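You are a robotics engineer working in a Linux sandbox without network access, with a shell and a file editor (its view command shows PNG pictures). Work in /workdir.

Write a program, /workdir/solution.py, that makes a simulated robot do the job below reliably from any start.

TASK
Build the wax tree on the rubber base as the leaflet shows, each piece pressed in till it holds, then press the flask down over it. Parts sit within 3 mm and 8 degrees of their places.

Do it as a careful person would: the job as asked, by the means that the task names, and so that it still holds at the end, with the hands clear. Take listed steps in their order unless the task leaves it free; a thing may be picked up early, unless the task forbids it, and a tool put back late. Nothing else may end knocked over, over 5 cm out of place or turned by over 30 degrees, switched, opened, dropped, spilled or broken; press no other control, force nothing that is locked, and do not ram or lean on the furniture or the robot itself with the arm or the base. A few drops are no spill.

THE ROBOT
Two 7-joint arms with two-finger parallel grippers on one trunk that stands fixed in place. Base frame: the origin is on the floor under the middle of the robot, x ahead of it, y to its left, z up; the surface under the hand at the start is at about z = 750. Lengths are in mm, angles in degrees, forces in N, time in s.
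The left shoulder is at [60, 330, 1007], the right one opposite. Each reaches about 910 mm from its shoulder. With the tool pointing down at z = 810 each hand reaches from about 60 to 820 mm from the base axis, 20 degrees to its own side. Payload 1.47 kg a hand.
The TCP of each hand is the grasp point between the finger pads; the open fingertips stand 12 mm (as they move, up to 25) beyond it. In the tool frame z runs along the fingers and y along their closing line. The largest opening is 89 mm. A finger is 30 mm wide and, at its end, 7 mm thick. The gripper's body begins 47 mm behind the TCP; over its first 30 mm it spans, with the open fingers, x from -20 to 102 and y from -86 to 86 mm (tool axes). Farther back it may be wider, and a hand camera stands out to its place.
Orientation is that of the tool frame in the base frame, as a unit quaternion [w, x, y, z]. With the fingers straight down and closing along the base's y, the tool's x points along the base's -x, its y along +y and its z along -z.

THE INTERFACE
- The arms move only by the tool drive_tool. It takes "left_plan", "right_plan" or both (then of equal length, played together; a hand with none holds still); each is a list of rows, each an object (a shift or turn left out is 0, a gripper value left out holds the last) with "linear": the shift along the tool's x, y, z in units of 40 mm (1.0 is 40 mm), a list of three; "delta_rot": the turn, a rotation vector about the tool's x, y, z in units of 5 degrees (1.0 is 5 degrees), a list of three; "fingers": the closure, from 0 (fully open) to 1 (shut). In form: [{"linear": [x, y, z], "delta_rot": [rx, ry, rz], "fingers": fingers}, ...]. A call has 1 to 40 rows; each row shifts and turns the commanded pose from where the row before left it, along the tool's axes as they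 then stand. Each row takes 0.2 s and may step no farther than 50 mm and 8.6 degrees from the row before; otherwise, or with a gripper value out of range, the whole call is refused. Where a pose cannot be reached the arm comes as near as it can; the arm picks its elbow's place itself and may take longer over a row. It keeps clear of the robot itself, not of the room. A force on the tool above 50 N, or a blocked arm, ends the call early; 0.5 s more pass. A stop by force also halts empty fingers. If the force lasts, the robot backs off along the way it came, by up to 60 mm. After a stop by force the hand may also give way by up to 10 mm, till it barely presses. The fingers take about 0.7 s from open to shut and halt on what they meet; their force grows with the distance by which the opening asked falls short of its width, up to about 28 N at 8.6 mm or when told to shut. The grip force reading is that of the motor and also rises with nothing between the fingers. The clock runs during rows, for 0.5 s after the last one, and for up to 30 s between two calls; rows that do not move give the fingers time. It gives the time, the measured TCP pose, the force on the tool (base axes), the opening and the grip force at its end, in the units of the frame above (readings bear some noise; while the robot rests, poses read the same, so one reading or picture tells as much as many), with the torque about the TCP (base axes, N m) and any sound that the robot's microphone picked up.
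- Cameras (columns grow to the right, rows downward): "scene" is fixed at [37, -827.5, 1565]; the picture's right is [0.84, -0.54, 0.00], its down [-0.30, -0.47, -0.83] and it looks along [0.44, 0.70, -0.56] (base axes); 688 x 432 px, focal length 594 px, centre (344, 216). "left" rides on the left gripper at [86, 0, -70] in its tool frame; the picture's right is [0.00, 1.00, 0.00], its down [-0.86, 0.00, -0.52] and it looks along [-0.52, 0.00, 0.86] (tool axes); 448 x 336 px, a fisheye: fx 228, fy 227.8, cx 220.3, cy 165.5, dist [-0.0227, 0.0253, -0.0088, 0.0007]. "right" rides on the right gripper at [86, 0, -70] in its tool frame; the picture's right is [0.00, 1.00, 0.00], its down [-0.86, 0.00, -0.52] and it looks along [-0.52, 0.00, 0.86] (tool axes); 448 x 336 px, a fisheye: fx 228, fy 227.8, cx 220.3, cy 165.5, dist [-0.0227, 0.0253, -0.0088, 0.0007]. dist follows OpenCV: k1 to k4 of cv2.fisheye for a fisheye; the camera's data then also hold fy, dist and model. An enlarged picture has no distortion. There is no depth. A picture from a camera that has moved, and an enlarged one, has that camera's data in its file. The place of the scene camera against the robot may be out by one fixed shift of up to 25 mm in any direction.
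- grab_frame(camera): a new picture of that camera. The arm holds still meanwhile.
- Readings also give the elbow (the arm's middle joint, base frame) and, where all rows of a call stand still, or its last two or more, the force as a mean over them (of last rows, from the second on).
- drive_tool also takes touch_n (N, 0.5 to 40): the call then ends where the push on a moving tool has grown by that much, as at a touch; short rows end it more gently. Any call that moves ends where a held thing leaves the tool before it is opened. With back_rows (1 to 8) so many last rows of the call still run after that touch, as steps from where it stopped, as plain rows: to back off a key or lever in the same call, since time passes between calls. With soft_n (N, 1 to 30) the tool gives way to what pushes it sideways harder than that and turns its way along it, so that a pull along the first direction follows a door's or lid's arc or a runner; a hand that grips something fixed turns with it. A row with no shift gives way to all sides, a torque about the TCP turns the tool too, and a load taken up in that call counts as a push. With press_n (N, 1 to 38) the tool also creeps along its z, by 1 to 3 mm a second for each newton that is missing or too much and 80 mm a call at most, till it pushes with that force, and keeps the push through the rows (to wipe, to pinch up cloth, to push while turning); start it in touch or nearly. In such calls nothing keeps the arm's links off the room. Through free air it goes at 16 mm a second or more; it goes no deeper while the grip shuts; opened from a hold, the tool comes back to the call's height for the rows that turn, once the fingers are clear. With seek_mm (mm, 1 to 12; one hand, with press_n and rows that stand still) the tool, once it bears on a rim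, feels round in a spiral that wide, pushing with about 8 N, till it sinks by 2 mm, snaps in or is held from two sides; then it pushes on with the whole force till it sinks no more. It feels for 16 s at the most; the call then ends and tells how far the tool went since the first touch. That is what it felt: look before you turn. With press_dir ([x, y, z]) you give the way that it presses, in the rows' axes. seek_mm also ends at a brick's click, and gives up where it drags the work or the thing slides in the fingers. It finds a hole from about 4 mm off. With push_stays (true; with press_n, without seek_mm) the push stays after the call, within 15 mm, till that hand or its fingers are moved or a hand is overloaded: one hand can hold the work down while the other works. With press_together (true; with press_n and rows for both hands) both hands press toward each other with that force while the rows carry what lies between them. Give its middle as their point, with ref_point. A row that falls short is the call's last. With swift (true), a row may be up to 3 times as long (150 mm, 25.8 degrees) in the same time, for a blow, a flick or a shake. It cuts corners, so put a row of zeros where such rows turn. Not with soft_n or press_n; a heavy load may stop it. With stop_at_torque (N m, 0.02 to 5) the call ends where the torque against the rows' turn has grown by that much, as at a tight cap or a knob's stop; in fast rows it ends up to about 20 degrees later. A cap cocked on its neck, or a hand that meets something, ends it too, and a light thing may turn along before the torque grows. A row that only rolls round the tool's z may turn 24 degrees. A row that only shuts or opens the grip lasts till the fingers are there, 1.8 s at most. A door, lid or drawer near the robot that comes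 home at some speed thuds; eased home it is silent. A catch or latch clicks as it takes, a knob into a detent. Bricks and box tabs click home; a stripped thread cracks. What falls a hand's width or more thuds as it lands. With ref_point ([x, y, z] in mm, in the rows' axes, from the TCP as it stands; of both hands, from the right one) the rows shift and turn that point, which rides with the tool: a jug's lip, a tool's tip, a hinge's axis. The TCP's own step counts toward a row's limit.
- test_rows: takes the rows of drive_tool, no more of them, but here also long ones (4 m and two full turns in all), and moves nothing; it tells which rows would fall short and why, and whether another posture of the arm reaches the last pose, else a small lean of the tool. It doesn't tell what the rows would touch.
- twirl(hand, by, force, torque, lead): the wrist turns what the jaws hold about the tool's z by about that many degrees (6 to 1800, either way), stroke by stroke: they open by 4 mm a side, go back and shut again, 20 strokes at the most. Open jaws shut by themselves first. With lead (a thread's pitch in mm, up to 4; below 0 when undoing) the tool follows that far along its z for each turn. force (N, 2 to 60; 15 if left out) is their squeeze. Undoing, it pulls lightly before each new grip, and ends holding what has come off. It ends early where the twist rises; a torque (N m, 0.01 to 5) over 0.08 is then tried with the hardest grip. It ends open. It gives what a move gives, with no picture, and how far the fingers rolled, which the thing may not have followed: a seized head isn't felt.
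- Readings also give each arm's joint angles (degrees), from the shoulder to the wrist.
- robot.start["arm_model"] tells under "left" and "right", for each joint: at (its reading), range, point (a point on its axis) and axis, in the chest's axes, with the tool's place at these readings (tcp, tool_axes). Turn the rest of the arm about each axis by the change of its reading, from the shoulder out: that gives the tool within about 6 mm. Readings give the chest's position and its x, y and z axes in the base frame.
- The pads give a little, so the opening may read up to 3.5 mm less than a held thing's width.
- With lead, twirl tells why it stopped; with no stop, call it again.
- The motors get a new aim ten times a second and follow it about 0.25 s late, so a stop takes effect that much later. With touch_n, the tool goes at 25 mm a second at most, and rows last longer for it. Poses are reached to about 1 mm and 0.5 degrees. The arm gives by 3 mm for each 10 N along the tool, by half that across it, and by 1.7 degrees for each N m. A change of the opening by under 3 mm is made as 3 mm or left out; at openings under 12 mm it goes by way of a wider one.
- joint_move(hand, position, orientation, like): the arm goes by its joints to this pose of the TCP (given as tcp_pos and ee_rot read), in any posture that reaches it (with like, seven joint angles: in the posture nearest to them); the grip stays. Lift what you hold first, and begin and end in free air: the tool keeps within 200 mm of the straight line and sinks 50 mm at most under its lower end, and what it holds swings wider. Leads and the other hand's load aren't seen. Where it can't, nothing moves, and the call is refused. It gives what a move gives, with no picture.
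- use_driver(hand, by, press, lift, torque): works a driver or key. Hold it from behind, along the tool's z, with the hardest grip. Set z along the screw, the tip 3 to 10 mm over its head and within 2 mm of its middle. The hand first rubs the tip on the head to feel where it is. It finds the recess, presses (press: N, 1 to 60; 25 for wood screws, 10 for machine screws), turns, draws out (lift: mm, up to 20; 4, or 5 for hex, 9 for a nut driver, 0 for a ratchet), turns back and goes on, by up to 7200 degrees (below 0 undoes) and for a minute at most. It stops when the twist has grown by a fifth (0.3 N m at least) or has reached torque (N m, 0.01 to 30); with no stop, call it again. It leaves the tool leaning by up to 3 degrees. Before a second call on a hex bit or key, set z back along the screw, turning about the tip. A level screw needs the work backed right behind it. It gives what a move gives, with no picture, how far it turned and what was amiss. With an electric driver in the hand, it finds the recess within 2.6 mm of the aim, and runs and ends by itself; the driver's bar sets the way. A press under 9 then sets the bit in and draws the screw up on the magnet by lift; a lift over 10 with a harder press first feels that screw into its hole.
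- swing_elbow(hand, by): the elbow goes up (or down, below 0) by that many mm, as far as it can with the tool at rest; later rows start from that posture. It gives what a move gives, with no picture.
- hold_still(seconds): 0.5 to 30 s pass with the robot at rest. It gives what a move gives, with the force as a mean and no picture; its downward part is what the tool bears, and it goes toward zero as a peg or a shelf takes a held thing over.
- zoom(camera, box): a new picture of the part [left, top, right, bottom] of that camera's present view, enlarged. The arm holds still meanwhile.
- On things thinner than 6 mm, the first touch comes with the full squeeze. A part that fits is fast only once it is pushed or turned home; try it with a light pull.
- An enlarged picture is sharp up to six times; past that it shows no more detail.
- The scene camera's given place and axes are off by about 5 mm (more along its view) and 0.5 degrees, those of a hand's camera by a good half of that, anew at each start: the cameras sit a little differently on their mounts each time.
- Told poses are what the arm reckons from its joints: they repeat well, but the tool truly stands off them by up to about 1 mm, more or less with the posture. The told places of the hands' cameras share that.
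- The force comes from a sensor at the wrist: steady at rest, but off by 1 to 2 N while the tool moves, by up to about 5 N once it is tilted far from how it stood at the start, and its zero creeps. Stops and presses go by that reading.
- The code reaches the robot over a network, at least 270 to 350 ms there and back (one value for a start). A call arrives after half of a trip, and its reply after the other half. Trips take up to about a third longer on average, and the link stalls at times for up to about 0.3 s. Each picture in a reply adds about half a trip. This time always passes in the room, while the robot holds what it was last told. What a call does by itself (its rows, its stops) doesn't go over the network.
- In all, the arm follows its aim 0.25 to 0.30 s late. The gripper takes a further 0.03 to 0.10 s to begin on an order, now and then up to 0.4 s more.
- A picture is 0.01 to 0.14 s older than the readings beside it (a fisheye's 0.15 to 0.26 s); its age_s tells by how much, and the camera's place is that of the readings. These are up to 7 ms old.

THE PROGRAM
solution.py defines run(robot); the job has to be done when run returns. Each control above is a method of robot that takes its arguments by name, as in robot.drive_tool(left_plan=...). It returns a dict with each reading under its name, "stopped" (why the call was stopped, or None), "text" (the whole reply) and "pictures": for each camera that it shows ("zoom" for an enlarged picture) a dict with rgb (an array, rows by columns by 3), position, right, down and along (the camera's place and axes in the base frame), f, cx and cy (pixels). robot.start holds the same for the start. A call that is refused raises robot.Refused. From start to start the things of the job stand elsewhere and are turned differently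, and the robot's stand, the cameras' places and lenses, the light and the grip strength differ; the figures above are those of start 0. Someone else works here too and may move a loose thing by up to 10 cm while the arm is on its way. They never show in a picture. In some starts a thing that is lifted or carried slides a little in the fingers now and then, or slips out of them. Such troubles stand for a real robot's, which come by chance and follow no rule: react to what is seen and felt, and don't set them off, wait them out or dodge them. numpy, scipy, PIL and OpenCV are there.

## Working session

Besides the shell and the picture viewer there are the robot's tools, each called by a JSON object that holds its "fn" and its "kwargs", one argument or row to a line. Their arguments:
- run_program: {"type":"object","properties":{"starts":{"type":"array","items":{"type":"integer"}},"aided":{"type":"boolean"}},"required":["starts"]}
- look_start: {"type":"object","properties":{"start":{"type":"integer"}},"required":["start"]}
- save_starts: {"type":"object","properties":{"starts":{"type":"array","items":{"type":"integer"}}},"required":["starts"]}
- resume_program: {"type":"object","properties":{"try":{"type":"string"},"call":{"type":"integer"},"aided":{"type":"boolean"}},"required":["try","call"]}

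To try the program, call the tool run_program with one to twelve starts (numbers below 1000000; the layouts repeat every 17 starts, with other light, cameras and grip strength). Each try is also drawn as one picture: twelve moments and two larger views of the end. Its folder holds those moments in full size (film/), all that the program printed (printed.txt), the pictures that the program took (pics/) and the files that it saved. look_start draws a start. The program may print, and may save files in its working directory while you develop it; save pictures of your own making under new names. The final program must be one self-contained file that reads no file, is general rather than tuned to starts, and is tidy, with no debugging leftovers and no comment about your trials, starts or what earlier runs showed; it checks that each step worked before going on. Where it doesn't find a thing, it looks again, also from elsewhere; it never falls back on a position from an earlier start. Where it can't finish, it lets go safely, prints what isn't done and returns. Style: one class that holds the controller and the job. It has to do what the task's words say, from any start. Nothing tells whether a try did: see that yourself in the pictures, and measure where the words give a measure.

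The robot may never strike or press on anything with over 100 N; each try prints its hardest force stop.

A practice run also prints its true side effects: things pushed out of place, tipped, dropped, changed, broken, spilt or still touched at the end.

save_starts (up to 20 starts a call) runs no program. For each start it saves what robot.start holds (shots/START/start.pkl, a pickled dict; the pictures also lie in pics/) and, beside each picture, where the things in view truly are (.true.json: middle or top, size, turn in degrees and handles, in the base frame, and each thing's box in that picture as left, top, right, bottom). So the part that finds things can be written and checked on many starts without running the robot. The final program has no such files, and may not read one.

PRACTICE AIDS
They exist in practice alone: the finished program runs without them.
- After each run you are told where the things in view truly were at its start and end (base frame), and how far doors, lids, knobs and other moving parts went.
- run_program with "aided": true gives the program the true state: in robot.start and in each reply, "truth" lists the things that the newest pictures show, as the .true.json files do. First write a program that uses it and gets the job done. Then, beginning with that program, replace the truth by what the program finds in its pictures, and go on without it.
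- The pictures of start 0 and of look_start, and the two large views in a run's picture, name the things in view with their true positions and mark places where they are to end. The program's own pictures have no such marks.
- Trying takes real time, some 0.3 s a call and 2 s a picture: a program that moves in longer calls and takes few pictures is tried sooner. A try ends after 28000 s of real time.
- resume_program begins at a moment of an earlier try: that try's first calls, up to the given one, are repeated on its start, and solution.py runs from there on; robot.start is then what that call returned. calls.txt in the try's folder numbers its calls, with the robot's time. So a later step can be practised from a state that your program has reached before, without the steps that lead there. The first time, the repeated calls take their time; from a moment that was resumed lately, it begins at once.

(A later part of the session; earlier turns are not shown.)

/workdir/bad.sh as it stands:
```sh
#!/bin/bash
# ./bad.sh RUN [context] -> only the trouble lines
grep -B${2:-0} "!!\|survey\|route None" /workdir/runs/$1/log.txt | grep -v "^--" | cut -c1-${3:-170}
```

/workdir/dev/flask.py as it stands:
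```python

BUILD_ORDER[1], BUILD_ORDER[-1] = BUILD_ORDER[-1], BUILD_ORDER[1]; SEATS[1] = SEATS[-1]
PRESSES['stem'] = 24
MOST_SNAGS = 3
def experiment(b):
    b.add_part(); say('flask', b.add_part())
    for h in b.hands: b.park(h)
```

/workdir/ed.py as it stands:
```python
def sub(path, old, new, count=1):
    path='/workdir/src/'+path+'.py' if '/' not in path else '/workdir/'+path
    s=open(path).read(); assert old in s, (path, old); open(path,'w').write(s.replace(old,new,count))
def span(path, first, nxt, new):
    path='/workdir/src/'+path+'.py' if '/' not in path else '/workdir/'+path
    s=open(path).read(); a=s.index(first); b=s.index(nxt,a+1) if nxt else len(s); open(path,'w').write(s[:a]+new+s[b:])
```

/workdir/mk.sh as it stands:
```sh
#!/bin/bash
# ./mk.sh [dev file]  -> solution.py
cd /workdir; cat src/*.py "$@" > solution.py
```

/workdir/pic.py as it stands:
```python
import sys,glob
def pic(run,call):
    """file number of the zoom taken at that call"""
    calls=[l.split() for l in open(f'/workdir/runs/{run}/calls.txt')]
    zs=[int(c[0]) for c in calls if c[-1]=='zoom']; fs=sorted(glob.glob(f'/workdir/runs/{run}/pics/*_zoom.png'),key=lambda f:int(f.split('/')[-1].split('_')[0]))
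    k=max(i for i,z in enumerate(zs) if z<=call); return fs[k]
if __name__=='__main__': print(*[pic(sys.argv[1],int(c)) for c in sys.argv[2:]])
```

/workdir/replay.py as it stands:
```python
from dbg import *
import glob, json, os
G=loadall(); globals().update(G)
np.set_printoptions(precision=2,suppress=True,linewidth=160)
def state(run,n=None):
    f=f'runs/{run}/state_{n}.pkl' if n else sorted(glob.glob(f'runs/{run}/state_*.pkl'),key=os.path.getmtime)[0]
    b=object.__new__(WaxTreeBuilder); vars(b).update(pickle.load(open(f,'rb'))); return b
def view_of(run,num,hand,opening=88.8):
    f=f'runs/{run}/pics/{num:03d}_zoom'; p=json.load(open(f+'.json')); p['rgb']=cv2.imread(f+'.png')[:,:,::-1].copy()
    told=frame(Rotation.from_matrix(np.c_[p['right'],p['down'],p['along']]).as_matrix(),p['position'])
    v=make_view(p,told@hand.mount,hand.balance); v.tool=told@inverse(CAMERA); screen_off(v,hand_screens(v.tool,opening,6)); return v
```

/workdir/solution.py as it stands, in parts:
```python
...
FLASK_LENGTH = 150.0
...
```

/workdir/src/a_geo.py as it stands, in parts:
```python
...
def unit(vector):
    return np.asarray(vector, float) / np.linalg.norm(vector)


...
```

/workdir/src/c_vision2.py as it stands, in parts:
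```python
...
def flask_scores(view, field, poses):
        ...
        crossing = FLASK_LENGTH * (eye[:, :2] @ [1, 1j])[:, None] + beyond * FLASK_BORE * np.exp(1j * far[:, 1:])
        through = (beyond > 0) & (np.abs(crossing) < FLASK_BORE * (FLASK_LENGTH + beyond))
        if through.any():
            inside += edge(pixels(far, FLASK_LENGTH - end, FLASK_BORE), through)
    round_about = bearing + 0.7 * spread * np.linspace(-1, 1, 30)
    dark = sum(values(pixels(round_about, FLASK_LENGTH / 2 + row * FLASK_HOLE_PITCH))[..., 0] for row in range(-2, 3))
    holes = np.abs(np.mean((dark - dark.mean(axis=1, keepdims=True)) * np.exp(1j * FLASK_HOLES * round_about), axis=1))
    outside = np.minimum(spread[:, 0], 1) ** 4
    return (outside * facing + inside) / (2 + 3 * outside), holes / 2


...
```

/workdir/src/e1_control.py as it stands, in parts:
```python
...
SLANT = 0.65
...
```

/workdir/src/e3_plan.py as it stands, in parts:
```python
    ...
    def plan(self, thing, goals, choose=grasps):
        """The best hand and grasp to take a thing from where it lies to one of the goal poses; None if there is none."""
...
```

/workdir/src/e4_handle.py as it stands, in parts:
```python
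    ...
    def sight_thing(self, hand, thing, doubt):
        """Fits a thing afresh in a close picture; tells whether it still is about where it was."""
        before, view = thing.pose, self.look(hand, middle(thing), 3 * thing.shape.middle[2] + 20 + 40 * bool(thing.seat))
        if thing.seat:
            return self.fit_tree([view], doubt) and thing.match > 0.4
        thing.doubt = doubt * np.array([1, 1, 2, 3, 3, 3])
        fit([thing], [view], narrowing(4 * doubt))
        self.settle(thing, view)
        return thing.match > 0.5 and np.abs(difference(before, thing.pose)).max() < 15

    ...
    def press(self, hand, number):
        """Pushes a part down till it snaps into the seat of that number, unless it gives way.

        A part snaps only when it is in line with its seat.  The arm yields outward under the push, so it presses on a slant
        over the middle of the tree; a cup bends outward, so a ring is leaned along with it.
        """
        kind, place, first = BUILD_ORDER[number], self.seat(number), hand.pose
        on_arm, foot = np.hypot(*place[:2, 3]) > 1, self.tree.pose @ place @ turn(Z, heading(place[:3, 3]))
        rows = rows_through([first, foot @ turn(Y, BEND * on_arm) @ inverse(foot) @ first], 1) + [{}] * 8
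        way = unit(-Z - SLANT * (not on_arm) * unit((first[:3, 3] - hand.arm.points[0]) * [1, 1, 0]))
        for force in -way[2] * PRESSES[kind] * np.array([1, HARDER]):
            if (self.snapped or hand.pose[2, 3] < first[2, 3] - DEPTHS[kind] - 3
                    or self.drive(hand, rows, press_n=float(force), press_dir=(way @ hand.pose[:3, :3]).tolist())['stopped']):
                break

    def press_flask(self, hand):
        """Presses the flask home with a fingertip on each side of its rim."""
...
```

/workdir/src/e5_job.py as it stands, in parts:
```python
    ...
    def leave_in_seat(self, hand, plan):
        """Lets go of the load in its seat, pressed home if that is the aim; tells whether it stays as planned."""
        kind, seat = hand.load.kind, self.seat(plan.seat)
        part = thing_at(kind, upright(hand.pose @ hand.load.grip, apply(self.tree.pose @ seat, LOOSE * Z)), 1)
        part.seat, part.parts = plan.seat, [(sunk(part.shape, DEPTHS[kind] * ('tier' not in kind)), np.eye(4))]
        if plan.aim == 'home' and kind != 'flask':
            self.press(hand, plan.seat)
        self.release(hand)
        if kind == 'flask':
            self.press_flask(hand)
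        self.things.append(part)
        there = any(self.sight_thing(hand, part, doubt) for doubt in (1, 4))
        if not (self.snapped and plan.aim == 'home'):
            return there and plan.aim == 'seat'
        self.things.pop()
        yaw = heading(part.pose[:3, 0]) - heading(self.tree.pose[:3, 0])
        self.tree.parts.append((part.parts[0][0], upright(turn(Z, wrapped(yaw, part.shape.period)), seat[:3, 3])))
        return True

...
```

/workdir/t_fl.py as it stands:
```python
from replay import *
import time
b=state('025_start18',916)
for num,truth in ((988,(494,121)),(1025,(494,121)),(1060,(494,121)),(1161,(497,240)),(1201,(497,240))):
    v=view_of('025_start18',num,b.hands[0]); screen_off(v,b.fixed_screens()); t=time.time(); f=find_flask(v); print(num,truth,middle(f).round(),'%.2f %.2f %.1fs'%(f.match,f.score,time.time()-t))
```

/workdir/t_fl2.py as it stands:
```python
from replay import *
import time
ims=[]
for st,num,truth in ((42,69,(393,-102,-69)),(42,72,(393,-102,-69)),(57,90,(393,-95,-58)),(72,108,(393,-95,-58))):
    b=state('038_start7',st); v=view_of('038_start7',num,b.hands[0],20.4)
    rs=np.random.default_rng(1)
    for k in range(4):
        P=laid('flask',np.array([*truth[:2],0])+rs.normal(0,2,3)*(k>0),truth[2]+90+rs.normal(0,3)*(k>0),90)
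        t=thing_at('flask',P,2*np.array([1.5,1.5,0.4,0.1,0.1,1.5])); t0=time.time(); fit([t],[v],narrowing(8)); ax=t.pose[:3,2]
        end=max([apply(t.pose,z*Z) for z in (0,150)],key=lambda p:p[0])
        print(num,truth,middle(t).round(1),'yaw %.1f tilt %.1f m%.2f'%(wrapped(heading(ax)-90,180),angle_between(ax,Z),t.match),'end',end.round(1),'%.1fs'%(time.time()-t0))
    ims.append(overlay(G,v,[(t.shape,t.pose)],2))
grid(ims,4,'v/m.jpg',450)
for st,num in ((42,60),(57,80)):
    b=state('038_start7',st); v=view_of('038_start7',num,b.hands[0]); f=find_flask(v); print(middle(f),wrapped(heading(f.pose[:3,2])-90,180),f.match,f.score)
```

```bash
cd /workdir && cat > /tmp/e.py <<'E'
from ed import *
sub('c_vision2', "(2 + 3 * outside), holes / 2", "(2 + 3 * outside), outside * holes / 2")
E
PYTHONPATH=.:$PYTHONPATH python3 /tmp/e.py;  python3 t_fl2.py | cut -c1-100; python3 t_fl.py; grep -l find_flask *.py
```

```text
69 (393, -102, -69) [ 391.  -100.4  795. ] yaw -67.5 tilt 90.2 m0.73 end [460.3 -71.7 794.7] 0.4s
69 (393, -102, -69) [ 392.2 -100.5  794.9] yaw -67.4 tilt 90.0 m0.70 end [461.5 -71.7 794.8] 0.4s
69 (393, -102, -69) [ 391.  -100.5  795. ] yaw -67.5 tilt 90.2 m0.73 end [460.3 -71.8 794.7] 0.4s
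69 (393, -102, -69) [ 391.1 -100.4  795. ] yaw -67.5 tilt 90.2 m0.73 end [460.4 -71.7 794.7] 0.4s
72 (393, -102, -69) [ 393.3 -102.7  795.1] yaw -64.6 tilt 90.3 m0.79 end [461.1 -70.5 794.8] 0.4s
72 (393, -102, -69) [ 393.2 -102.8  795.1] yaw -64.6 tilt 90.3 m0.79 end [461.  -70.6 794.8] 0.4s
72 (393, -102, -69) [ 393.3 -102.7  795. ] yaw -64.6 tilt 90.2 m0.79 end [461.  -70.6 794.8] 0.5s
72 (393, -102, -69) [ 393.2 -102.8  795.1] yaw -64.5 tilt 90.3 m0.79 end [460.9 -70.6 794.7] 0.5s
90 (393, -95, -58) [391.6 -94.6 794.7] yaw -58.4 tilt 90.0 m0.63 end [455.5 -55.3 794.7] 0.5s
90 (393, -95, -58) [394.2 -95.8 794.9] yaw -56.9 tilt 89.9 m0.65 end [457.1 -54.9 795. ] 0.5s
90 (393, -95, -58) [393.9 -95.8 794.9] yaw -57.0 tilt 89.9 m0.65 end [456.8 -54.9 794.9] 0.5s
90 (393, -95, -58) [393.1 -96.3 794.5] yaw -56.7 tilt 90.0 m0.63 end [455.8 -55.1 794.5] 0.5s
108 (393, -95, -58) [391.7 -94.5 794.6] yaw -58.6 tilt 90.0 m0.64 end [455.7 -55.4 794.6] 0.5s
108 (393, -95, -58) [394.2 -95.7 794.8] yaw -56.9 tilt 90.0 m0.63 end [457.  -54.7 794.8] 0.5s
108 (393, -95, -58) [394.  -95.8 794.8] yaw -56.9 tilt 90.0 m0.63 end [456.8 -54.8 794.8] 0.5s
108 (393, -95, -58) [393.4 -96.1 794.7] yaw -56.9 tilt 90.0 m0.62 end [456.2 -55.1 794.7] 0.5s
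[394.86 -98.51 794.5 ] -65.40545021504937 0.5406997733918996 0.5546109490370554
[393.79 -91.49 794.5 ] -57.05877368195187 0.5466895819851578 0.5628520969735943
988 (494, 121) [493. 119. 825.] 0.82 0.60 3.0s
1025 (494, 121) [492. 119. 825.] 0.77 0.55 3.1s
1060 (494, 121) [494. 121. 825.] 0.66 0.49 2.9s
1161 (497, 240) [497. 241. 825.] 0.73 0.56 2.9s
1201 (497, 240) [497. 241. 825.] 0.73 0.55 2.8s
mkmaps.py
old_solution_018.py
solution.py
t_fl.py
t_fl2.py
t_lie.py
t_rec.py
t_stand.py
t_zoom.py
```

```bash
cd /workdir && sed -i 's/2\*np.array(\[1.5,1.5,0.4,0.1,0.1,1.5\])/2*np.array([1,1,2,3,3,3])/' t_fl2.py && python3 t_fl2.py | cut -c1-100 | head -16; cat t_lie.py; cat t_stand.py
```

```text
69 (393, -102, -69) [ 391.6 -100.3  795.4] yaw -67.4 tilt 90.4 m0.74 end [460.9 -71.6 794.8] 0.5s
69 (393, -102, -69) [ 395.4 -107.6  783.4] yaw -67.6 tilt 99.2 m0.73 end [463.9 -79.5 771.3] 0.5s
69 (393, -102, -69) [ 394.9 -107.9  783.3] yaw -67.6 tilt 99.2 m0.73 end [463.3 -79.7 771.2] 0.5s
69 (393, -102, -69) [ 393.8 -108.4  783.2] yaw -67.8 tilt 99.3 m0.73 end [462.3 -80.4 771.2] 0.5s
72 (393, -102, -69) [ 391.6 -100.1  795.4] yaw -67.6 tilt 90.7 m0.73 end [460.9 -71.5 794.5] 0.5s
72 (393, -102, -69) [ 393.2 -100.9  795.6] yaw -66.8 tilt 90.8 m0.69 end [462.1 -71.3 794.6] 0.5s
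72 (393, -102, -69) [ 392.5 -100.6  795.4] yaw -67.1 tilt 90.7 m0.71 end [461.6 -71.4 794.4] 0.5s
72 (393, -102, -69) [ 391.4 -100.8  795.2] yaw -67.0 tilt 90.8 m0.71 end [460.4 -71.5 794.2] 0.5s
90 (393, -95, -58) [392.4 -95.  795.4] yaw -58.5 tilt 90.7 m0.68 end [456.4 -55.8 794.5] 0.5s
90 (393, -95, -58) [395.9 -96.2 782.9] yaw -57.2 tilt 99.0 m0.57 end [458.1 -56.1 771.2] 0.5s
90 (393, -95, -58) [393.9 -95.6 795.2] yaw -57.0 tilt 90.0 m0.65 end [456.9 -54.8 795.1] 0.5s
90 (393, -95, -58) [392.3 -96.3 795.9] yaw -56.9 tilt 91.5 m0.65 end [455.2 -55.3 793.9] 0.5s
108 (393, -95, -58) [392.6 -94.9 795. ] yaw -58.4 tilt 90.3 m0.63 end [456.5 -55.6 794.6] 0.5s
108 (393, -95, -58) [395.6 -97.9 782.5] yaw -57.7 tilt 99.0 m0.58 end [458.2 -58.3 770.8] 0.5s
108 (393, -95, -58) [395.6 -99.1 781.9] yaw -58.5 tilt 99.2 m0.56 end [458.7 -60.4 770. ] 0.5s
108 (393, -95, -58) [385.5 -88.5 792.4] yaw -50.8 tilt 94.8 m0.44 end [443.4 -41.2 786.1] 0.5s
from t_leaf import *
from multiprocessing import Pool
cv2.setNumThreads(1)
leaf=pickle.load(open('leaf.pkl','rb'))
def one(n):
    V=views_of(n); W=[v for v in V if v.l['name']=='survey' or 'flask' in v.l['name']]
    c=[t['centre'] for t in truths(n) if 'perfor' in t['name']][0]; out=[]
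    for v in W:
        screen_off(v,[(leaf[n]@turn(Y,20),*LEAFLET_BOX)]); f=find_flask(v); e=np.linalg.norm(middle(f)-c)
        out.append('%s%.2f/%.2f'%('*' if e<8 else '~' if e<40 else ' ',f.score,f.match))
    return out
if __name__=='__main__':
    with Pool(2) as P:
        for n,r in enumerate(P.map(one,range(17))): print(n,*r)
from replay import *
import time
cases=[('028_start23',995,1067,(545,219)),('028_start23',1034,1107,(545,219)),('028_start22',784,854,(497,139)),('028_start22',784,867,(497,139))]
import pic
cases.append(('028_start19',750,int(pic.pic('028_start19',755).split('/')[-1].split('_')[0]),(544,-41)))
for run,n,p,true in cases:
    ns=sorted(int(f.split('_')[-1][:-4]) for f in glob.glob(f'runs/{run}/state_*.pkl')); n=min(ns,key=lambda k:abs(k-n))
    b=state(run,n); v=view_of(run,p,b.hands[0]); screen_off(v,b.fixed_screens())
    t=time.time(); f=find_flask(v); t=time.time()-t
    g=fit_flask(v,edge_field(v),shift([*true,TABLE]),(6,6,0,0,0,0))
    px=project(v,apply(g.pose,g.shape.skin[::10]))[0]
    print(run,p,'map',[middle(x) for x in b.things],'found',middle(f),'%.2f %.2f'%(f.score,f.match),'true',middle(g),'%.2f %.2f'%(g.score,g.match),'free %.2f'%sample(np.float32(v.free),px).mean(),'%.1fs'%t)
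```

```bash
cd /workdir && cat > /tmp/e.py <<'E'
from ed import *
sub('e4_handle', "        thing.doubt = doubt * np.array([1, 1, 2, 3, 3, 3])\n", "        thing.doubt = doubt * np.array([1.5, 1.5, 0.4, 0.1, 0.1, 1.5] if thing.kind == 'flask' else [1, 1, 2, 3, 3, 3])\n")
E
PYTHONPATH=.:$PYTHONPATH python3 /tmp/e.py; time python3 t_lie.py; python3 t_stand.py | cut -c1-30,60-200; ./mk.sh dev/harness.py dev/flask.py
```

```text
0 *0.44/0.49 *0.44/0.53 *0.47/0.48  0.32/0.64 *0.52/0.58  0.13/0.22  0.21/0.36
1  0.20/0.40 *0.50/0.50 *0.54/0.53  0.36/0.53  0.36/0.52  0.24/0.38  0.21/0.42
2  0.21/0.41 *0.64/0.64 *0.69/0.66  0.21/0.35 *0.50/0.66  0.22/0.37  0.24/0.36
3 *0.31/0.45 *0.43/0.43 *0.56/0.54 *0.33/0.44 *0.42/0.42  0.21/0.35  0.18/0.31
4  0.30/0.49 *0.61/0.62 *0.75/0.73  0.18/0.32  0.19/0.29  0.15/0.30  0.17/0.30
5 *0.55/0.59 *0.59/0.59 *0.41/0.43 *0.38/0.49  0.33/0.58  0.24/0.40  0.21/0.33
6  0.19/0.38 *0.60/0.59 *0.77/0.73  0.23/0.35 ~0.23/0.29  0.30/0.43  0.19/0.37
7 *0.58/0.59 *0.74/0.70 *0.20/0.32 *0.64/0.69  0.36/0.58  0.19/0.39  0.24/0.39
8 *0.43/0.44 *0.55/0.54 *0.40/0.43  0.21/0.34  0.13/0.20  0.20/0.32  0.22/0.36
9 *0.54/0.54 *0.63/0.62 *0.45/0.48 *0.52/0.56  0.16/0.33  0.25/0.41  0.28/0.37
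10 *0.30/0.41 *0.44/0.47 *0.55/0.56  0.19/0.39  0.40/0.66  0.24/0.40  0.27/0.36
11 *0.35/0.43 *0.47/0.48 *0.56/0.53  0.27/0.37 ~0.48/0.49  0.27/0.44  0.20/0.35
12  0.15/0.24 *0.46/0.46 *0.57/0.54  0.21/0.35 ~0.20/0.27  0.35/0.51  0.17/0.32
13 *0.54/0.56 *0.65/0.66 *0.32/0.38 *0.49/0.59  0.27/0.39  0.22/0.37  0.27/0.43
14 *0.49/0.49 *0.55/0.54 *0.53/0.56 *0.39/0.50  0.28/0.47  0.29/0.47  0.25/0.35
15 *0.48/0.52 *0.45/0.50 *0.46/0.48  0.27/0.54  0.15/0.25  0.23/0.41  0.22/0.34
16  0.19/0.39 *0.54/0.55 *0.67/0.65  0.20/0.40  0.16/0.25  0.21/0.35  0.28/0.40
028_start23 1067 map [array([4y([545.27, 219.95, 823.9 ])] found [544.98 220.89 825.  ] 0.50 0.70 true [545.08 220.88 825.  ] 0.50 0.70 free 0.95 2.6s
028_start23 1107 map [array([5d [544.66 221.01 825.  ] 0.49 0.65 true [544.66 221.01 825.  ] 0.49 0.65 free 0.95 2.8s
028_start22 854 map [array([49 [495.61 138.21 825.  ] 0.42 0.71 true [495.57 138.14 825.  ] 0.42 0.71 free 1.00 2.8s
028_start22 867 map [array([49 [496.65 139.03 825.  ] 0.52 0.67 true [496.64 139.01 825.  ] 0.52 0.67 free 0.99 2.8s
028_start19 814 map [array([54 [544.68 -39.34 825.  ] 0.41 0.70 true [544.65 -39.32 825.  ] 0.41 0.70 free 1.00 2.9s
real	3m18.590s
user	6m10.187s
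sys	0m5.803s
```

{"fn": "run_program", "kwargs": {
  "starts": [7,8,41],
  "aided": true
}}

```text
start 7: the program ran to its end; ended at 360 s after 161 calls; force stops 0; side effects: none; picture: runs/039_start7/film.png
truly, at the start (base frame, mm): rubber sprue base middle [598.0, 198.0, 762.0], turned -80.0 degrees; wax stem middle [384.0, 485.0, 756.0], turned -33.0 degrees; red wax tier middle [632.0, 434.0, 792.0], turned 84.0 degrees; wax band middle [400.0, 66.0, 772.0], turned -93.0 degrees; wax band middle [438.0, 16.0, 772.0], turned -93.0 degrees; wax band middle [480.0, 62.0, 772.0], turned -93.0 degrees; wax band middle [518.0, 12.0, 772.0], turned -93.0 degrees; wax band middle [560.0, 58.0, 772.0], turned -93.0 degrees; yellow wax tier middle [413.0, 203.0, 773.0], turned -119.0 degrees; wax signet middle [633.0, -41.0, 753.0], turned 70.0 degrees; wax signet middle [510.0, -72.0, 753.0], turned 6.0 degrees; wax signet middle [552.0, -68.0, 753.0], turned -131.0 degrees; wax signet middle [332.0, 14.0, 753.0], turned 174.0 degrees; wax signet middle [518.0, 301.0, 753.0], turned -110.0 degrees; wax dome middle [588.0, -132.0, 754.0], turned 99.0 degrees; perforated flask middle [393.0, -102.0, 794.0], turned -69.0 degrees
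truly, at the end (base frame, mm): rubber sprue base middle [598.0, 199.0, 762.0], turned -81.0 degrees; wax stem middle [384.0, 485.0, 756.0], turned -33.0 degrees; red wax tier middle [632.0, 434.0, 792.0], turned 84.0 degrees; wax band middle [400.0, 66.0, 772.0], turned -93.0 degrees; wax band middle [438.0, 16.0, 772.0], turned -93.0 degrees; wax band middle [480.0, 62.0, 772.0], turned -93.0 degrees; wax band middle [518.0, 12.0, 772.0], turned -93.0 degrees; wax band middle [560.0, 58.0, 772.0], turned -93.0 degrees; yellow wax tier middle [413.0, 203.0, 773.0], turned -119.0 degrees; wax signet middle [633.0, -41.0, 753.0], turned 70.0 degrees; wax signet middle [510.0, -72.0, 753.0], turned 6.0 degrees; wax signet middle [552.0, -68.0, 753.0], turned -131.0 degrees; wax signet middle [332.0, 14.0, 753.0], turned 174.0 degrees; wax signet middle [518.0, 301.0, 753.0], turned -110.0 degrees; wax dome middle [588.0, -132.0, 754.0], turned 99.0 degrees; perforated flask middle [598.0, 199.0, 833.0], turned -178.0 degrees

start 8: the program ran to its end; ended at 283 s after 129 calls; force stops 0; side effects: none; picture: runs/039_start8/film.png
truly, at the start (base frame, mm): rubber sprue base middle [671.0, 95.0, 762.0], turned 27.0 degrees; wax stem middle [434.0, 183.0, 756.0], turned 104.0 degrees; red wax tier middle [515.0, 348.0, 785.0], turned -79.0 degrees; wax band middle [485.0, -26.0, 772.0], turned -90.0 degrees; wax band middle [525.0, -74.0, 772.0], turned -90.0 degrees; wax band middle [565.0, -26.0, 772.0], turned -90.0 degrees; wax band middle [605.0, -74.0, 772.0], turned -90.0 degrees; wax band middle [645.0, -26.0, 772.0], turned -90.0 degrees; yellow wax tier middle [620.0, 289.0, 787.0], turned 9.0 degrees; wax signet middle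 [782.0, -214.0, 753.0], turned -142.0 degrees; wax signet middle [465.0, 60.0, 753.0], turned -43.0 degrees; wax signet middle [769.0, -105.0, 753.0], turned -101.0 degrees; wax signet middle [567.0, 161.0, 753.0], turned 167.0 degrees; wax signet middle [647.0, -303.0, 753.0], turned 13.0 degrees; wax dome middle [479.0, 121.0, 754.0], turned 154.0 degrees; perforated flask middle [534.0, -254.0, 794.0], turned -97.0 degrees
truly, at the end (base frame, mm): rubber sprue base middle [670.0, 95.0, 762.0], turned 28.0 degrees; wax stem middle [434.0, 183.0, 756.0], turned 104.0 degrees; red wax tier middle [515.0, 348.0, 785.0], turned -79.0 degrees; wax band middle [485.0, -26.0, 772.0], turned -90.0 degrees; wax band middle [525.0, -74.0, 772.0], turned -90.0 degrees; wax band middle [565.0, -26.0, 772.0], turned -90.0 degrees; wax band middle [605.0, -74.0, 772.0], turned -90.0 degrees; wax band middle [645.0, -26.0, 772.0], turned -90.0 degrees; yellow wax tier middle [620.0, 289.0, 787.0], turned 9.0 degrees; wax signet middle [782.0, -214.0, 753.0], turned -142.0 degrees; wax signet middle [465.0, 60.0, 753.0], turned -43.0 degrees; wax signet middle [769.0, -105.0, 753.0], turned -101.0 degrees; wax signet middle [567.0, 161.0, 753.0], turned 167.0 degrees; wax signet middle [647.0, -303.0, 753.0], turned 13.0 degrees; wax dome middle [479.0, 121.0, 754.0], turned 154.0 degrees; perforated flask middle [670.0, 95.0, 833.0], turned 72.0 degrees

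start 41: the program ran to its end; ended at 279 s after 131 calls; force stops 0; side effects: none; picture: runs/039_start41/film.png
truly, at the start (base frame, mm): rubber sprue base middle [598.0, 198.0, 762.0], turned -80.0 degrees; wax stem middle [384.0, 485.0, 756.0], turned -33.0 degrees; red wax tier middle [632.0, 434.0, 792.0], turned 84.0 degrees; wax band middle [400.0, 66.0, 772.0], turned -93.0 degrees; wax band middle [438.0, 16.0, 772.0], turned -93.0 degrees; wax band middle [480.0, 62.0, 772.0], turned -93.0 degrees; wax band middle [518.0, 12.0, 772.0], turned -93.0 degrees; wax band middle [560.0, 58.0, 772.0], turned -93.0 degrees; yellow wax tier middle [413.0, 203.0, 773.0], turned -119.0 degrees; wax signet middle [633.0, -41.0, 753.0], turned 70.0 degrees; wax signet middle [510.0, -72.0, 753.0], turned 6.0 degrees; wax signet middle [552.0, -68.0, 753.0], turned -131.0 degrees; wax signet middle [332.0, 14.0, 753.0], turned 174.0 degrees; wax signet middle [518.0, 301.0, 753.0], turned -110.0 degrees; wax dome middle [588.0, -132.0, 754.0], turned 99.0 degrees; perforated flask middle [393.0, -102.0, 794.0], turned -69.0 degrees
truly, at the end (base frame, mm): rubber sprue base middle [598.0, 198.0, 762.0], turned -80.0 degrees; wax stem middle [384.0, 485.0, 756.0], turned -33.0 degrees; red wax tier middle [632.0, 434.0, 792.0], turned 84.0 degrees; wax band middle [400.0, 66.0, 772.0], turned -93.0 degrees; wax band middle [438.0, 16.0, 772.0], turned -93.0 degrees; wax band middle [480.0, 62.0, 772.0], turned -93.0 degrees; wax band middle [518.0, 12.0, 772.0], turned -93.0 degrees; wax band middle [560.0, 58.0, 772.0], turned -93.0 degrees; yellow wax tier middle [413.0, 203.0, 773.0], turned -119.0 degrees; wax signet middle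 [633.0, -41.0, 753.0], turned 70.0 degrees; wax signet middle [510.0, -72.0, 753.0], turned 6.0 degrees; wax signet middle [552.0, -68.0, 753.0], turned -131.0 degrees; wax signet middle [332.0, 14.0, 753.0], turned 174.0 degrees; wax signet middle [518.0, 301.0, 753.0], turned -110.0 degrees; wax dome middle [588.0, -132.0, 754.0], turned 99.0 degrees; perforated flask middle [598.0, 198.0, 833.0], turned -179.0 degrees
```

```bash
cd /workdir; for s in 7 8 41; do ./bad.sh 039_start$s; grep "heard\|press " runs/039_start$s/log.txt | cut -c1-150; grep -B2 "\] 2[0-9]\.[0-9]*$" runs/039_start$s/log2.txt; done; grep -v "touch row\|fit sight_up" runs/039_start7/log.txt | cut -c1-190 | sed -n 4,45p
```

```text
[38 57] survey None missing 0 wall 638 front 632 (65s)
[85 195]  pick !! False l [ 464.5 -117.1  947.6] o19.9 F[-0.1 -0.1  0.2] (9s)
[85 195] move !! False l [ 464.5 -117.1  947.6] o19.9 F[-0.1 -0.1  0.2] (9s)
[133 307]   press None l [577.9 203.4 898.7] o79.6 F[-2.4 -0.3  3.2] !! no snap (1s)
[134 309]  press_flask None l [598.  199.4 955.4] o76.0 F[-0.3  0.  -0.2] !! no snap (5s)
[135 309] move !! False l [597.6 199.3 955.5] o76.0 F[-0.3  0.  -0.2] (52s)
[133 307]   press None l [577.9 203.4 898.7] o79.6 F[-2.4 -0.3  3.2] !! no snap (1s)
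[152 343]    heard: snap 20.12264679121529 [('heard', 'snap')]
[152 343]   press None l [585.2 202.2 906.7] o78.8 F[-0.5 -1.2  4.2] (1s)
131 drive_tool l [597.2, 199.0, 937.6] o76.0 F[-0.4, 0.1, -0.2] M[-0.01, -0.07, 0.0] 
132 drive_tool l [597.2, 198.9, 927.4] o76.0 F[-1.0, 0.1, 0.9] M[0.02, -0.06, 0.0] 
133 drive_tool l [577.9, 203.4, 898.7] o79.6 F[-2.4, -0.3, 3.2] M[0.0, 0.01, 0.0] 20.12264679121529
--
150 drive_tool l [598.7, 199.6, 937.6] o76.0 F[0.0, 0.1, 0.2] M[-0.02, -0.01, 0.01] 
151 drive_tool l [599.0, 199.7, 927.1] o76.0 F[-0.4, 0.1, 0.6] M[0.01, -0.08, 0.01] 
152 drive_tool l [585.2, 202.2, 906.7] o78.8 F[-0.5, -1.2, 4.2] M[0.02, 0.12, 0.03] 20.12264679121529
[38 58] survey None missing 0 wall 534 front 731 (73s)
[120 267]    heard: snap 20.12264679121529 [('heard', 'snap')]
[120 267]   press None l [658.9 101.4 909.2] o74.8 F[-1.6  1.4  6. ] (2s)
118 drive_tool l [671.2, 96.3, 938.3] o76.0 F[0.1, 0.0, 0.5] M[0.0, 0.01, -0.01] 
119 drive_tool l [671.1, 96.2, 926.1] o76.0 F[0.1, 0.0, 1.2] M[0.03, 0.03, 0.0] 
120 drive_tool l [658.9, 101.4, 909.2] o74.8 F[-1.6, 1.4, 6.0] M[0.21, 0.09, -0.01] 20.12264679121529
[42 59] survey None missing 0 wall 638 front 629 (70s)
[122 263]    heard: snap 20.12264679121529 [('heard', 'snap')]
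[122 263]   press None l [582.9 200.6 904.5] o78.7 F[-0.3 -1.2  3.3] (2s)
120 drive_tool l [597.2, 197.5, 938.2] o76.2 F[-0.1, 0.3, 0.2] M[-0.05, 0.0, 0.0] 
121 drive_tool l [597.5, 197.6, 926.3] o76.2 F[-0.2, -0.1, 1.2] M[0.03, -0.03, 0.0] 
122 drive_tool l [582.9, 200.6, 904.5] o78.7 F[-0.3, -1.2, 3.3] M[0.07, 0.07, 0.01] 20.12264679121529
[42 93] === part 1 flask
[48 104] locate  flask [392.1 -99.6 794.5] tilt 90 s0.63 m0.62 (9s)
[48 104] route  flask table None rough_grasps left room 6.0 6.0 ease 24 z[ 0.2 -0.4 -0.9] take[ 20  52   0  84  67  91 -22] put[ 54   8   0 129  10  12 -14] (1s)
[55 124]   fit sight_thing | m0.76 n0 s0 1.6 -4.2 0.3 0.0 -0.1 0.9
[57 127]   fit sight_thing | m0.59 n0 s0 -0.8 -0.5 0.2 0.0 -0.0 0.3
[59 132]  pick True l [476.2 -80.3 834.6] o6.1 F[-0.7  0.8 -0.5] (9s)
[61 134]   fit examine | m0.54 n0 s0 0.5 -0.1 -1.3 7.6 0.5 6.1
[61 134]   GRIP True m0.54 [  7.4 -22.9  -7.9   7.6   0.5   6.1]
[61 134]  lift True l [476.2 -80.3 859.4] o6.3 F[-0.4  0.3 -4. ] (2s)
[66 143]   fit examine | m0.66 n0 s0 -0.8 0.5 2.6 -7.0 3.6 -6.0
[66 143]   GRIP True m0.66 [ 0.9 21.4 13.2 -7.   3.6 -6. ]
[68 150]   lower True l [ 387.2 -136.7  913.2] o6.1 F[-0.5 -0.2 -2.1] tip[-173.  -317.4    1.2] (1s)
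[70 153]  set_down True l [ 381.5 -124.9  940.2] o12.8 F[-0.6  0.3  0. ] (9s)
[70 153] move True l [ 381.5 -124.9  940.2] o12.8 F[-0.6  0.3  0. ] (21s)
[70 153] === part 1 flask
[77 164] locate  flask [ 421.7 -117.1  825. ] tilt 0 s0.47 m0.66 (10s)
[77 164] route  flask home 1 grasps left room 6.0 6.0 ease 24 z[ 0. -0. -1.] take[ 78  35 -40  87  24  66 123] put[ 12  27   0  89   0  62 102] (12s)
[85 195]   fit sight_thing | m-0.02 n0 s-0 7.0 1.2 -0.5 -0.1 0.1 0.1
[85 195]  pick !! False l [ 464.5 -117.1  947.6] o19.9 F[-0.1 -0.1  0.2] (9s)
[85 195] move !! False l [ 464.5 -117.1  947.6] o19.9 F[-0.1 -0.1  0.2] (9s)
[85 195] recover None l [ 464.5 -117.1  947.6] o19.9 F[-0.1 -0.1  0.2] (0s)
[85 195] === part 1 flask
[92 209] locate  flask [330.2 -96.7 825. ] tilt 0 s0.61 m0.73 (12s)
[92 209] route  flask home 1 grasps left room 6.0 6.0 ease 18 z[-0. -0. -1.] take[ 94  20 -44 108  16  57 132] put[ 12  27   0  89   0  62 102] (9s)
[100 239]   fit sight_thing | m1.13 n0 s0 1.3 -1.5 1.0 -0.1 0.2 -0.2
[102 243]   fit sight_thing | m1.04 n0 s0 0.4 0.1 0.0 -0.0 0.0 0.0
[104 247]  pick True l [375.7 -98.4 902.8] o5.7 F[ 0.3 -0.7 -0.2] (13s)
[106 249]   fit examine | m0.92 n0 s0 0.0 0.2 1.3 -0.6 0.6 -1.3
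[106 249]  lift True l [375.2 -98.3 927.5] o5.2 F[-0.3 -0.2 -3.6] (3s)
[109 255]   fit tree_stays | m0.56 n158 s54 -2.4 0.2 0.1 -0.0 -0.0 0.0
[119 276]   GRIP True m0.80 [ 0.6  0.4 -2.  -0.1  0.1  0.7]
[121 279]   GRIP True m0.83 [-0.6 -0.5  2.   0.1 -0.2 -0. ]
[125 290]   lower False l [640.2 199.3 912.2] o5.7 F[ 0.  -0.3  0.4] tip[1.3 1.3 8.9] (3s)
[126 290]   sits True l [639.8 199.4 912.3] o5.7 F[ 0.  -0.3  0.4] tip[-0.1 -0.5  9.6] (0s)
[126 290]  insert True l [639.8 199.4 912.3] o5.7 F[ 0.  -0.3  0.4] (28s)
[132 304]   lower True l [597.2 198.9 927.4] o76.0 F[-1.   0.1  0.9] (1s)
[133 307]   press None l [577.9 203.4 898.7] o79.6 F[-2.4 -0.3  3.2] !! no snap (1s)
[134 309]  press_flask None l [598.  199.4 955.4] o76.0 F[-0.3  0.  -0.2] !! no snap (5s)
[135 309]  fit sight_thing | m0.75 n56 s35 0.4 0.3 0.0 -0.0 0.0 -0.0 | m1.32 n0 s1 0.7 -1.6 -0.1 -0.2 -0.4 0.7
[135 309] move !! False l [597.6 199.3 955.5] o76.0 F[-0.3  0.  -0.2] (52s)
[135 309] recover None l [597.6 199.3 955.5] o76.0 F[-0.3  0.  -0.2] (0s)
[135 309] === part 1 flask
```

```bash
cd /workdir && cp -r src bak/src_039; cat > /tmp/e.py <<'E'
from ed import *
sub('e4_handle', "        way = unit(-Z - SLANT * (not on_arm) * unit((first[:3, 3] - hand.arm.points[0]) * [1, 1, 0]))\n",
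"""        outward, aside = unit((first[:3, 3] - hand.arm.points[0]) * [1, 1, 0]), (first - foot)[:3, 3] * [1, 1, 0]
        way = -Z if on_arm else -unit(Z + SLANT * outward + aside / FLASK_LENGTH)
""")
sub('e5_job', "        if plan.aim == 'home' and kind != 'flask':\n", "        if plan.aim == 'home':\n")
sub('e5_job', "        if kind == 'flask':\n            self.press_flask(hand)\n", "")
E
PYTHONPATH=.:$PYTHONPATH python3 /tmp/e.py; ./mk.sh dev/harness.py dev/flask.py
```

```text
(no output)
```

{"fn": "run_program", "kwargs": {
  "starts": [8,41,10,13],
  "aided": true
}}

```text
start 8: the program ran to its end; ended at 356 s after 167 calls; force stops 0; side effects: tree flask is still touched; picture: runs/040_start8/film.png
truly, at the start (base frame, mm): rubber sprue base middle [671.0, 95.0, 762.0], turned 27.0 degrees; wax stem middle [434.0, 183.0, 756.0], turned 104.0 degrees; red wax tier middle [515.0, 348.0, 785.0], turned -79.0 degrees; wax band middle [485.0, -26.0, 772.0], turned -90.0 degrees; wax band middle [525.0, -74.0, 772.0], turned -90.0 degrees; wax band middle [565.0, -26.0, 772.0], turned -90.0 degrees; wax band middle [605.0, -74.0, 772.0], turned -90.0 degrees; wax band middle [645.0, -26.0, 772.0], turned -90.0 degrees; yellow wax tier middle [620.0, 289.0, 787.0], turned 9.0 degrees; wax signet middle [782.0, -214.0, 753.0], turned -142.0 degrees; wax signet middle [465.0, 60.0, 753.0], turned -43.0 degrees; wax signet middle [769.0, -105.0, 753.0], turned -101.0 degrees; wax signet middle [567.0, 161.0, 753.0], turned 167.0 degrees; wax signet middle [647.0, -303.0, 753.0], turned 13.0 degrees; wax dome middle [479.0, 121.0, 754.0], turned 154.0 degrees; perforated flask middle [534.0, -254.0, 794.0], turned -97.0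 degrees
truly, at the end (base frame, mm): rubber sprue base middle [664.0, 98.0, 762.0], turned 27.0 degrees; wax stem middle [434.0, 183.0, 756.0], turned 104.0 degrees; red wax tier middle [515.0, 348.0, 785.0], turned -79.0 degrees; wax band middle [485.0, -26.0, 772.0], turned -90.0 degrees; wax band middle [525.0, -74.0, 772.0], turned -90.0 degrees; wax band middle [565.0, -26.0, 772.0], turned -90.0 degrees; wax band middle [605.0, -74.0, 772.0], turned -90.0 degrees; wax band middle [645.0, -26.0, 772.0], turned -90.0 degrees; yellow wax tier middle [620.0, 289.0, 787.0], turned 9.0 degrees; wax signet middle [782.0, -214.0, 753.0], turned -142.0 degrees; wax signet middle [465.0, 60.0, 753.0], turned -43.0 degrees; wax signet middle [769.0, -105.0, 753.0], turned -101.0 degrees; wax signet middle [567.0, 161.0, 753.0], turned 167.0 degrees; wax signet middle [647.0, -303.0, 753.0], turned 13.0 degrees; wax dome middle [479.0, 121.0, 754.0], turned 154.0 degrees; perforated flask middle [659.0, 99.0, 836.0], turned 74.0 degrees

start 41: the program ran to its end; ended at 307 s after 149 calls; force stops 0; side effects: none; picture: runs/040_start41/film.png
truly, at the start (base frame, mm): rubber sprue base middle [598.0, 198.0, 762.0], turned -80.0 degrees; wax stem middle [384.0, 485.0, 756.0], turned -33.0 degrees; red wax tier middle [632.0, 434.0, 792.0], turned 84.0 degrees; wax band middle [400.0, 66.0, 772.0], turned -93.0 degrees; wax band middle [438.0, 16.0, 772.0], turned -93.0 degrees; wax band middle [480.0, 62.0, 772.0], turned -93.0 degrees; wax band middle [518.0, 12.0, 772.0], turned -93.0 degrees; wax band middle [560.0, 58.0, 772.0], turned -93.0 degrees; yellow wax tier middle [413.0, 203.0, 773.0], turned -119.0 degrees; wax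 signet middle [633.0, -41.0, 753.0], turned 70.0 degrees; wax signet middle [510.0, -72.0, 753.0], turned 6.0 degrees; wax signet middle [552.0, -68.0, 753.0], turned -131.0 degrees; wax signet middle [332.0, 14.0, 753.0], turned 174.0 degrees; wax signet middle [518.0, 301.0, 753.0], turned -110.0 degrees; wax dome middle [588.0, -132.0, 754.0], turned 99.0 degrees; perforated flask middle [393.0, -102.0, 794.0], turned -69.0 degrees
truly, at the end (base frame, mm): rubber sprue base middle [593.0, 198.0, 762.0], turned -80.0 degrees; wax stem middle [384.0, 485.0, 756.0], turned -33.0 degrees; red wax tier middle [632.0, 434.0, 792.0], turned 84.0 degrees; wax band middle [400.0, 66.0, 772.0], turned -93.0 degrees; wax band middle [438.0, 16.0, 772.0], turned -93.0 degrees; wax band middle [480.0, 62.0, 772.0], turned -93.0 degrees; wax band middle [518.0, 12.0, 772.0], turned -93.0 degrees; wax band middle [560.0, 58.0, 772.0], turned -93.0 degrees; yellow wax tier middle [413.0, 203.0, 773.0], turned -119.0 degrees; wax signet middle [633.0, -41.0, 753.0], turned 70.0 degrees; wax signet middle [510.0, -72.0, 753.0], turned 6.0 degrees; wax signet middle [552.0, -68.0, 753.0], turned -131.0 degrees; wax signet middle [332.0, 14.0, 753.0], turned 174.0 degrees; wax signet middle [518.0, 301.0, 753.0], turned -110.0 degrees; wax dome middle [588.0, -132.0, 754.0], turned 99.0 degrees; perforated flask middle [693.0, 247.0, 795.0], turned -10.0 degrees

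start 10: the program ran to its end; ended at 381 s after 176 calls; force stops 0; side effects: none; picture: runs/040_start10/film.png
truly, at the start (base frame, mm): rubber sprue base middle [717.0, 85.0, 762.0], turned -90.0 degrees; wax stem middle [679.0, 208.0, 756.0], turned 143.0 degrees; red wax tier middle [537.0, 385.0, 784.0], turned -81.0 degrees; wax band middle [584.0, -31.0, 772.0], turned -83.0 degrees; wax band middle [630.0, -74.0, 772.0], turned -83.0 degrees; wax band middle [664.0, -22.0, 772.0], turned -83.0 degrees; wax band middle [709.0, -65.0, 772.0], turned -83.0 degrees; wax band middle [743.0, -12.0, 772.0], turned -83.0 degrees; yellow wax tier middle [746.0, 351.0, 782.0], turned -121.0 degrees; wax signet middle [767.0, 198.0, 753.0], turned 47.0 degrees; wax signet middle [742.0, -129.0, 753.0], turned 97.0 degrees; wax signet middle [805.0, -293.0, 753.0], turned 98.0 degrees; wax signet middle [596.0, 188.0, 753.0], turned -139.0 degrees; wax signet middle [510.0, -161.0, 753.0], turned 73.0 degrees; wax dome middle [831.0, 75.0, 754.0], turned 177.0 degrees; perforated flask middle [637.0, -248.0, 794.0], turned -125.0 degrees
truly, at the end (base frame, mm): rubber sprue base middle [712.0, 88.0, 762.0], turned -91.0 degrees; wax stem middle [679.0, 208.0, 756.0], turned 143.0 degrees; red wax tier middle [537.0, 385.0, 784.0], turned -81.0 degrees; wax band middle [584.0, -31.0, 772.0], turned -83.0 degrees; wax band middle [630.0, -74.0, 772.0], turned -83.0 degrees; wax band middle [664.0, -22.0, 772.0], turned -83.0 degrees; wax band middle [709.0, -65.0, 772.0], turned -83.0 degrees; wax band middle [743.0, -12.0, 772.0], turned -83.0 degrees; yellow wax tier middle [746.0, 351.0, 782.0], turned -121.0 degrees; wax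 signet middle [767.0, 198.0, 753.0], turned 47.0 degrees; wax signet middle [742.0, -129.0, 753.0], turned 97.0 degrees; wax signet middle [805.0, -293.0, 753.0], turned 98.0 degrees; wax signet middle [596.0, 188.0, 753.0], turned -139.0 degrees; wax signet middle [510.0, -161.0, 753.0], turned 73.0 degrees; wax dome middle [831.0, 75.0, 754.0], turned 177.0 degrees; perforated flask middle [611.0, 105.0, 825.0], turned -151.0 degrees

start 13: the program ran to its end; ended at 345 s after 161 calls; force stops 0; side effects: tree flask is still touched; picture: runs/040_start13/film.png
truly, at the start (base frame, mm): rubber sprue base middle [655.0, 221.0, 762.0], turned 94.0 degrees; wax stem middle [684.0, 131.0, 756.0], turned 131.0 degrees; red wax tier middle [624.0, 387.0, 792.0], turned -10.0 degrees; wax band middle [535.0, 74.0, 772.0], turned -90.0 degrees; wax band middle [575.0, 26.0, 772.0], turned -90.0 degrees; wax band middle [615.0, 74.0, 772.0], turned -90.0 degrees; wax band middle [655.0, 26.0, 772.0], turned -90.0 degrees; wax band middle [695.0, 74.0, 772.0], turned -90.0 degrees; yellow wax tier middle [739.0, 353.0, 780.0], turned 55.0 degrees; wax signet middle [556.0, 175.0, 753.0], turned 124.0 degrees; wax signet middle [702.0, -142.0, 753.0], turned 1.0 degrees; wax signet middle [702.0, -47.0, 753.0], turned 170.0 degrees; wax signet middle [748.0, 201.0, 753.0], turned 84.0 degrees; wax signet middle [469.0, 117.0, 753.0], turned 120.0 degrees; wax dome middle [501.0, 233.0, 754.0], turned 6.0 degrees; perforated flask middle [545.0, -95.0, 794.0], turned 33.0 degrees
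truly, at the end (base frame, mm): rubber sprue base middle [645.0, 218.0, 762.0], turned 94.0 degrees; wax stem middle [684.0, 131.0, 756.0], turned 131.0 degrees; red wax tier middle [624.0, 387.0, 792.0], turned -10.0 degrees; wax band middle [535.0, 74.0, 772.0], turned -90.0 degrees; wax band middle [575.0, 26.0, 772.0], turned -90.0 degrees; wax band middle [615.0, 74.0, 772.0], turned -90.0 degrees; wax band middle [655.0, 26.0, 772.0], turned -90.0 degrees; wax band middle [695.0, 74.0, 772.0], turned -90.0 degrees; yellow wax tier middle [739.0, 353.0, 780.0], turned 55.0 degrees; wax signet middle [556.0, 175.0, 753.0], turned 124.0 degrees; wax signet middle [702.0, -142.0, 753.0], turned 1.0 degrees; wax signet middle [702.0, -47.0, 753.0], turned 170.0 degrees; wax signet middle [748.0, 202.0, 753.0], turned 84.0 degrees; wax signet middle [469.0, 117.0, 753.0], turned 120.0 degrees; wax dome middle [501.0, 233.0, 754.0], turned 6.0 degrees; perforated flask middle [644.0, 217.0, 835.0], turned -180.0 degrees
```

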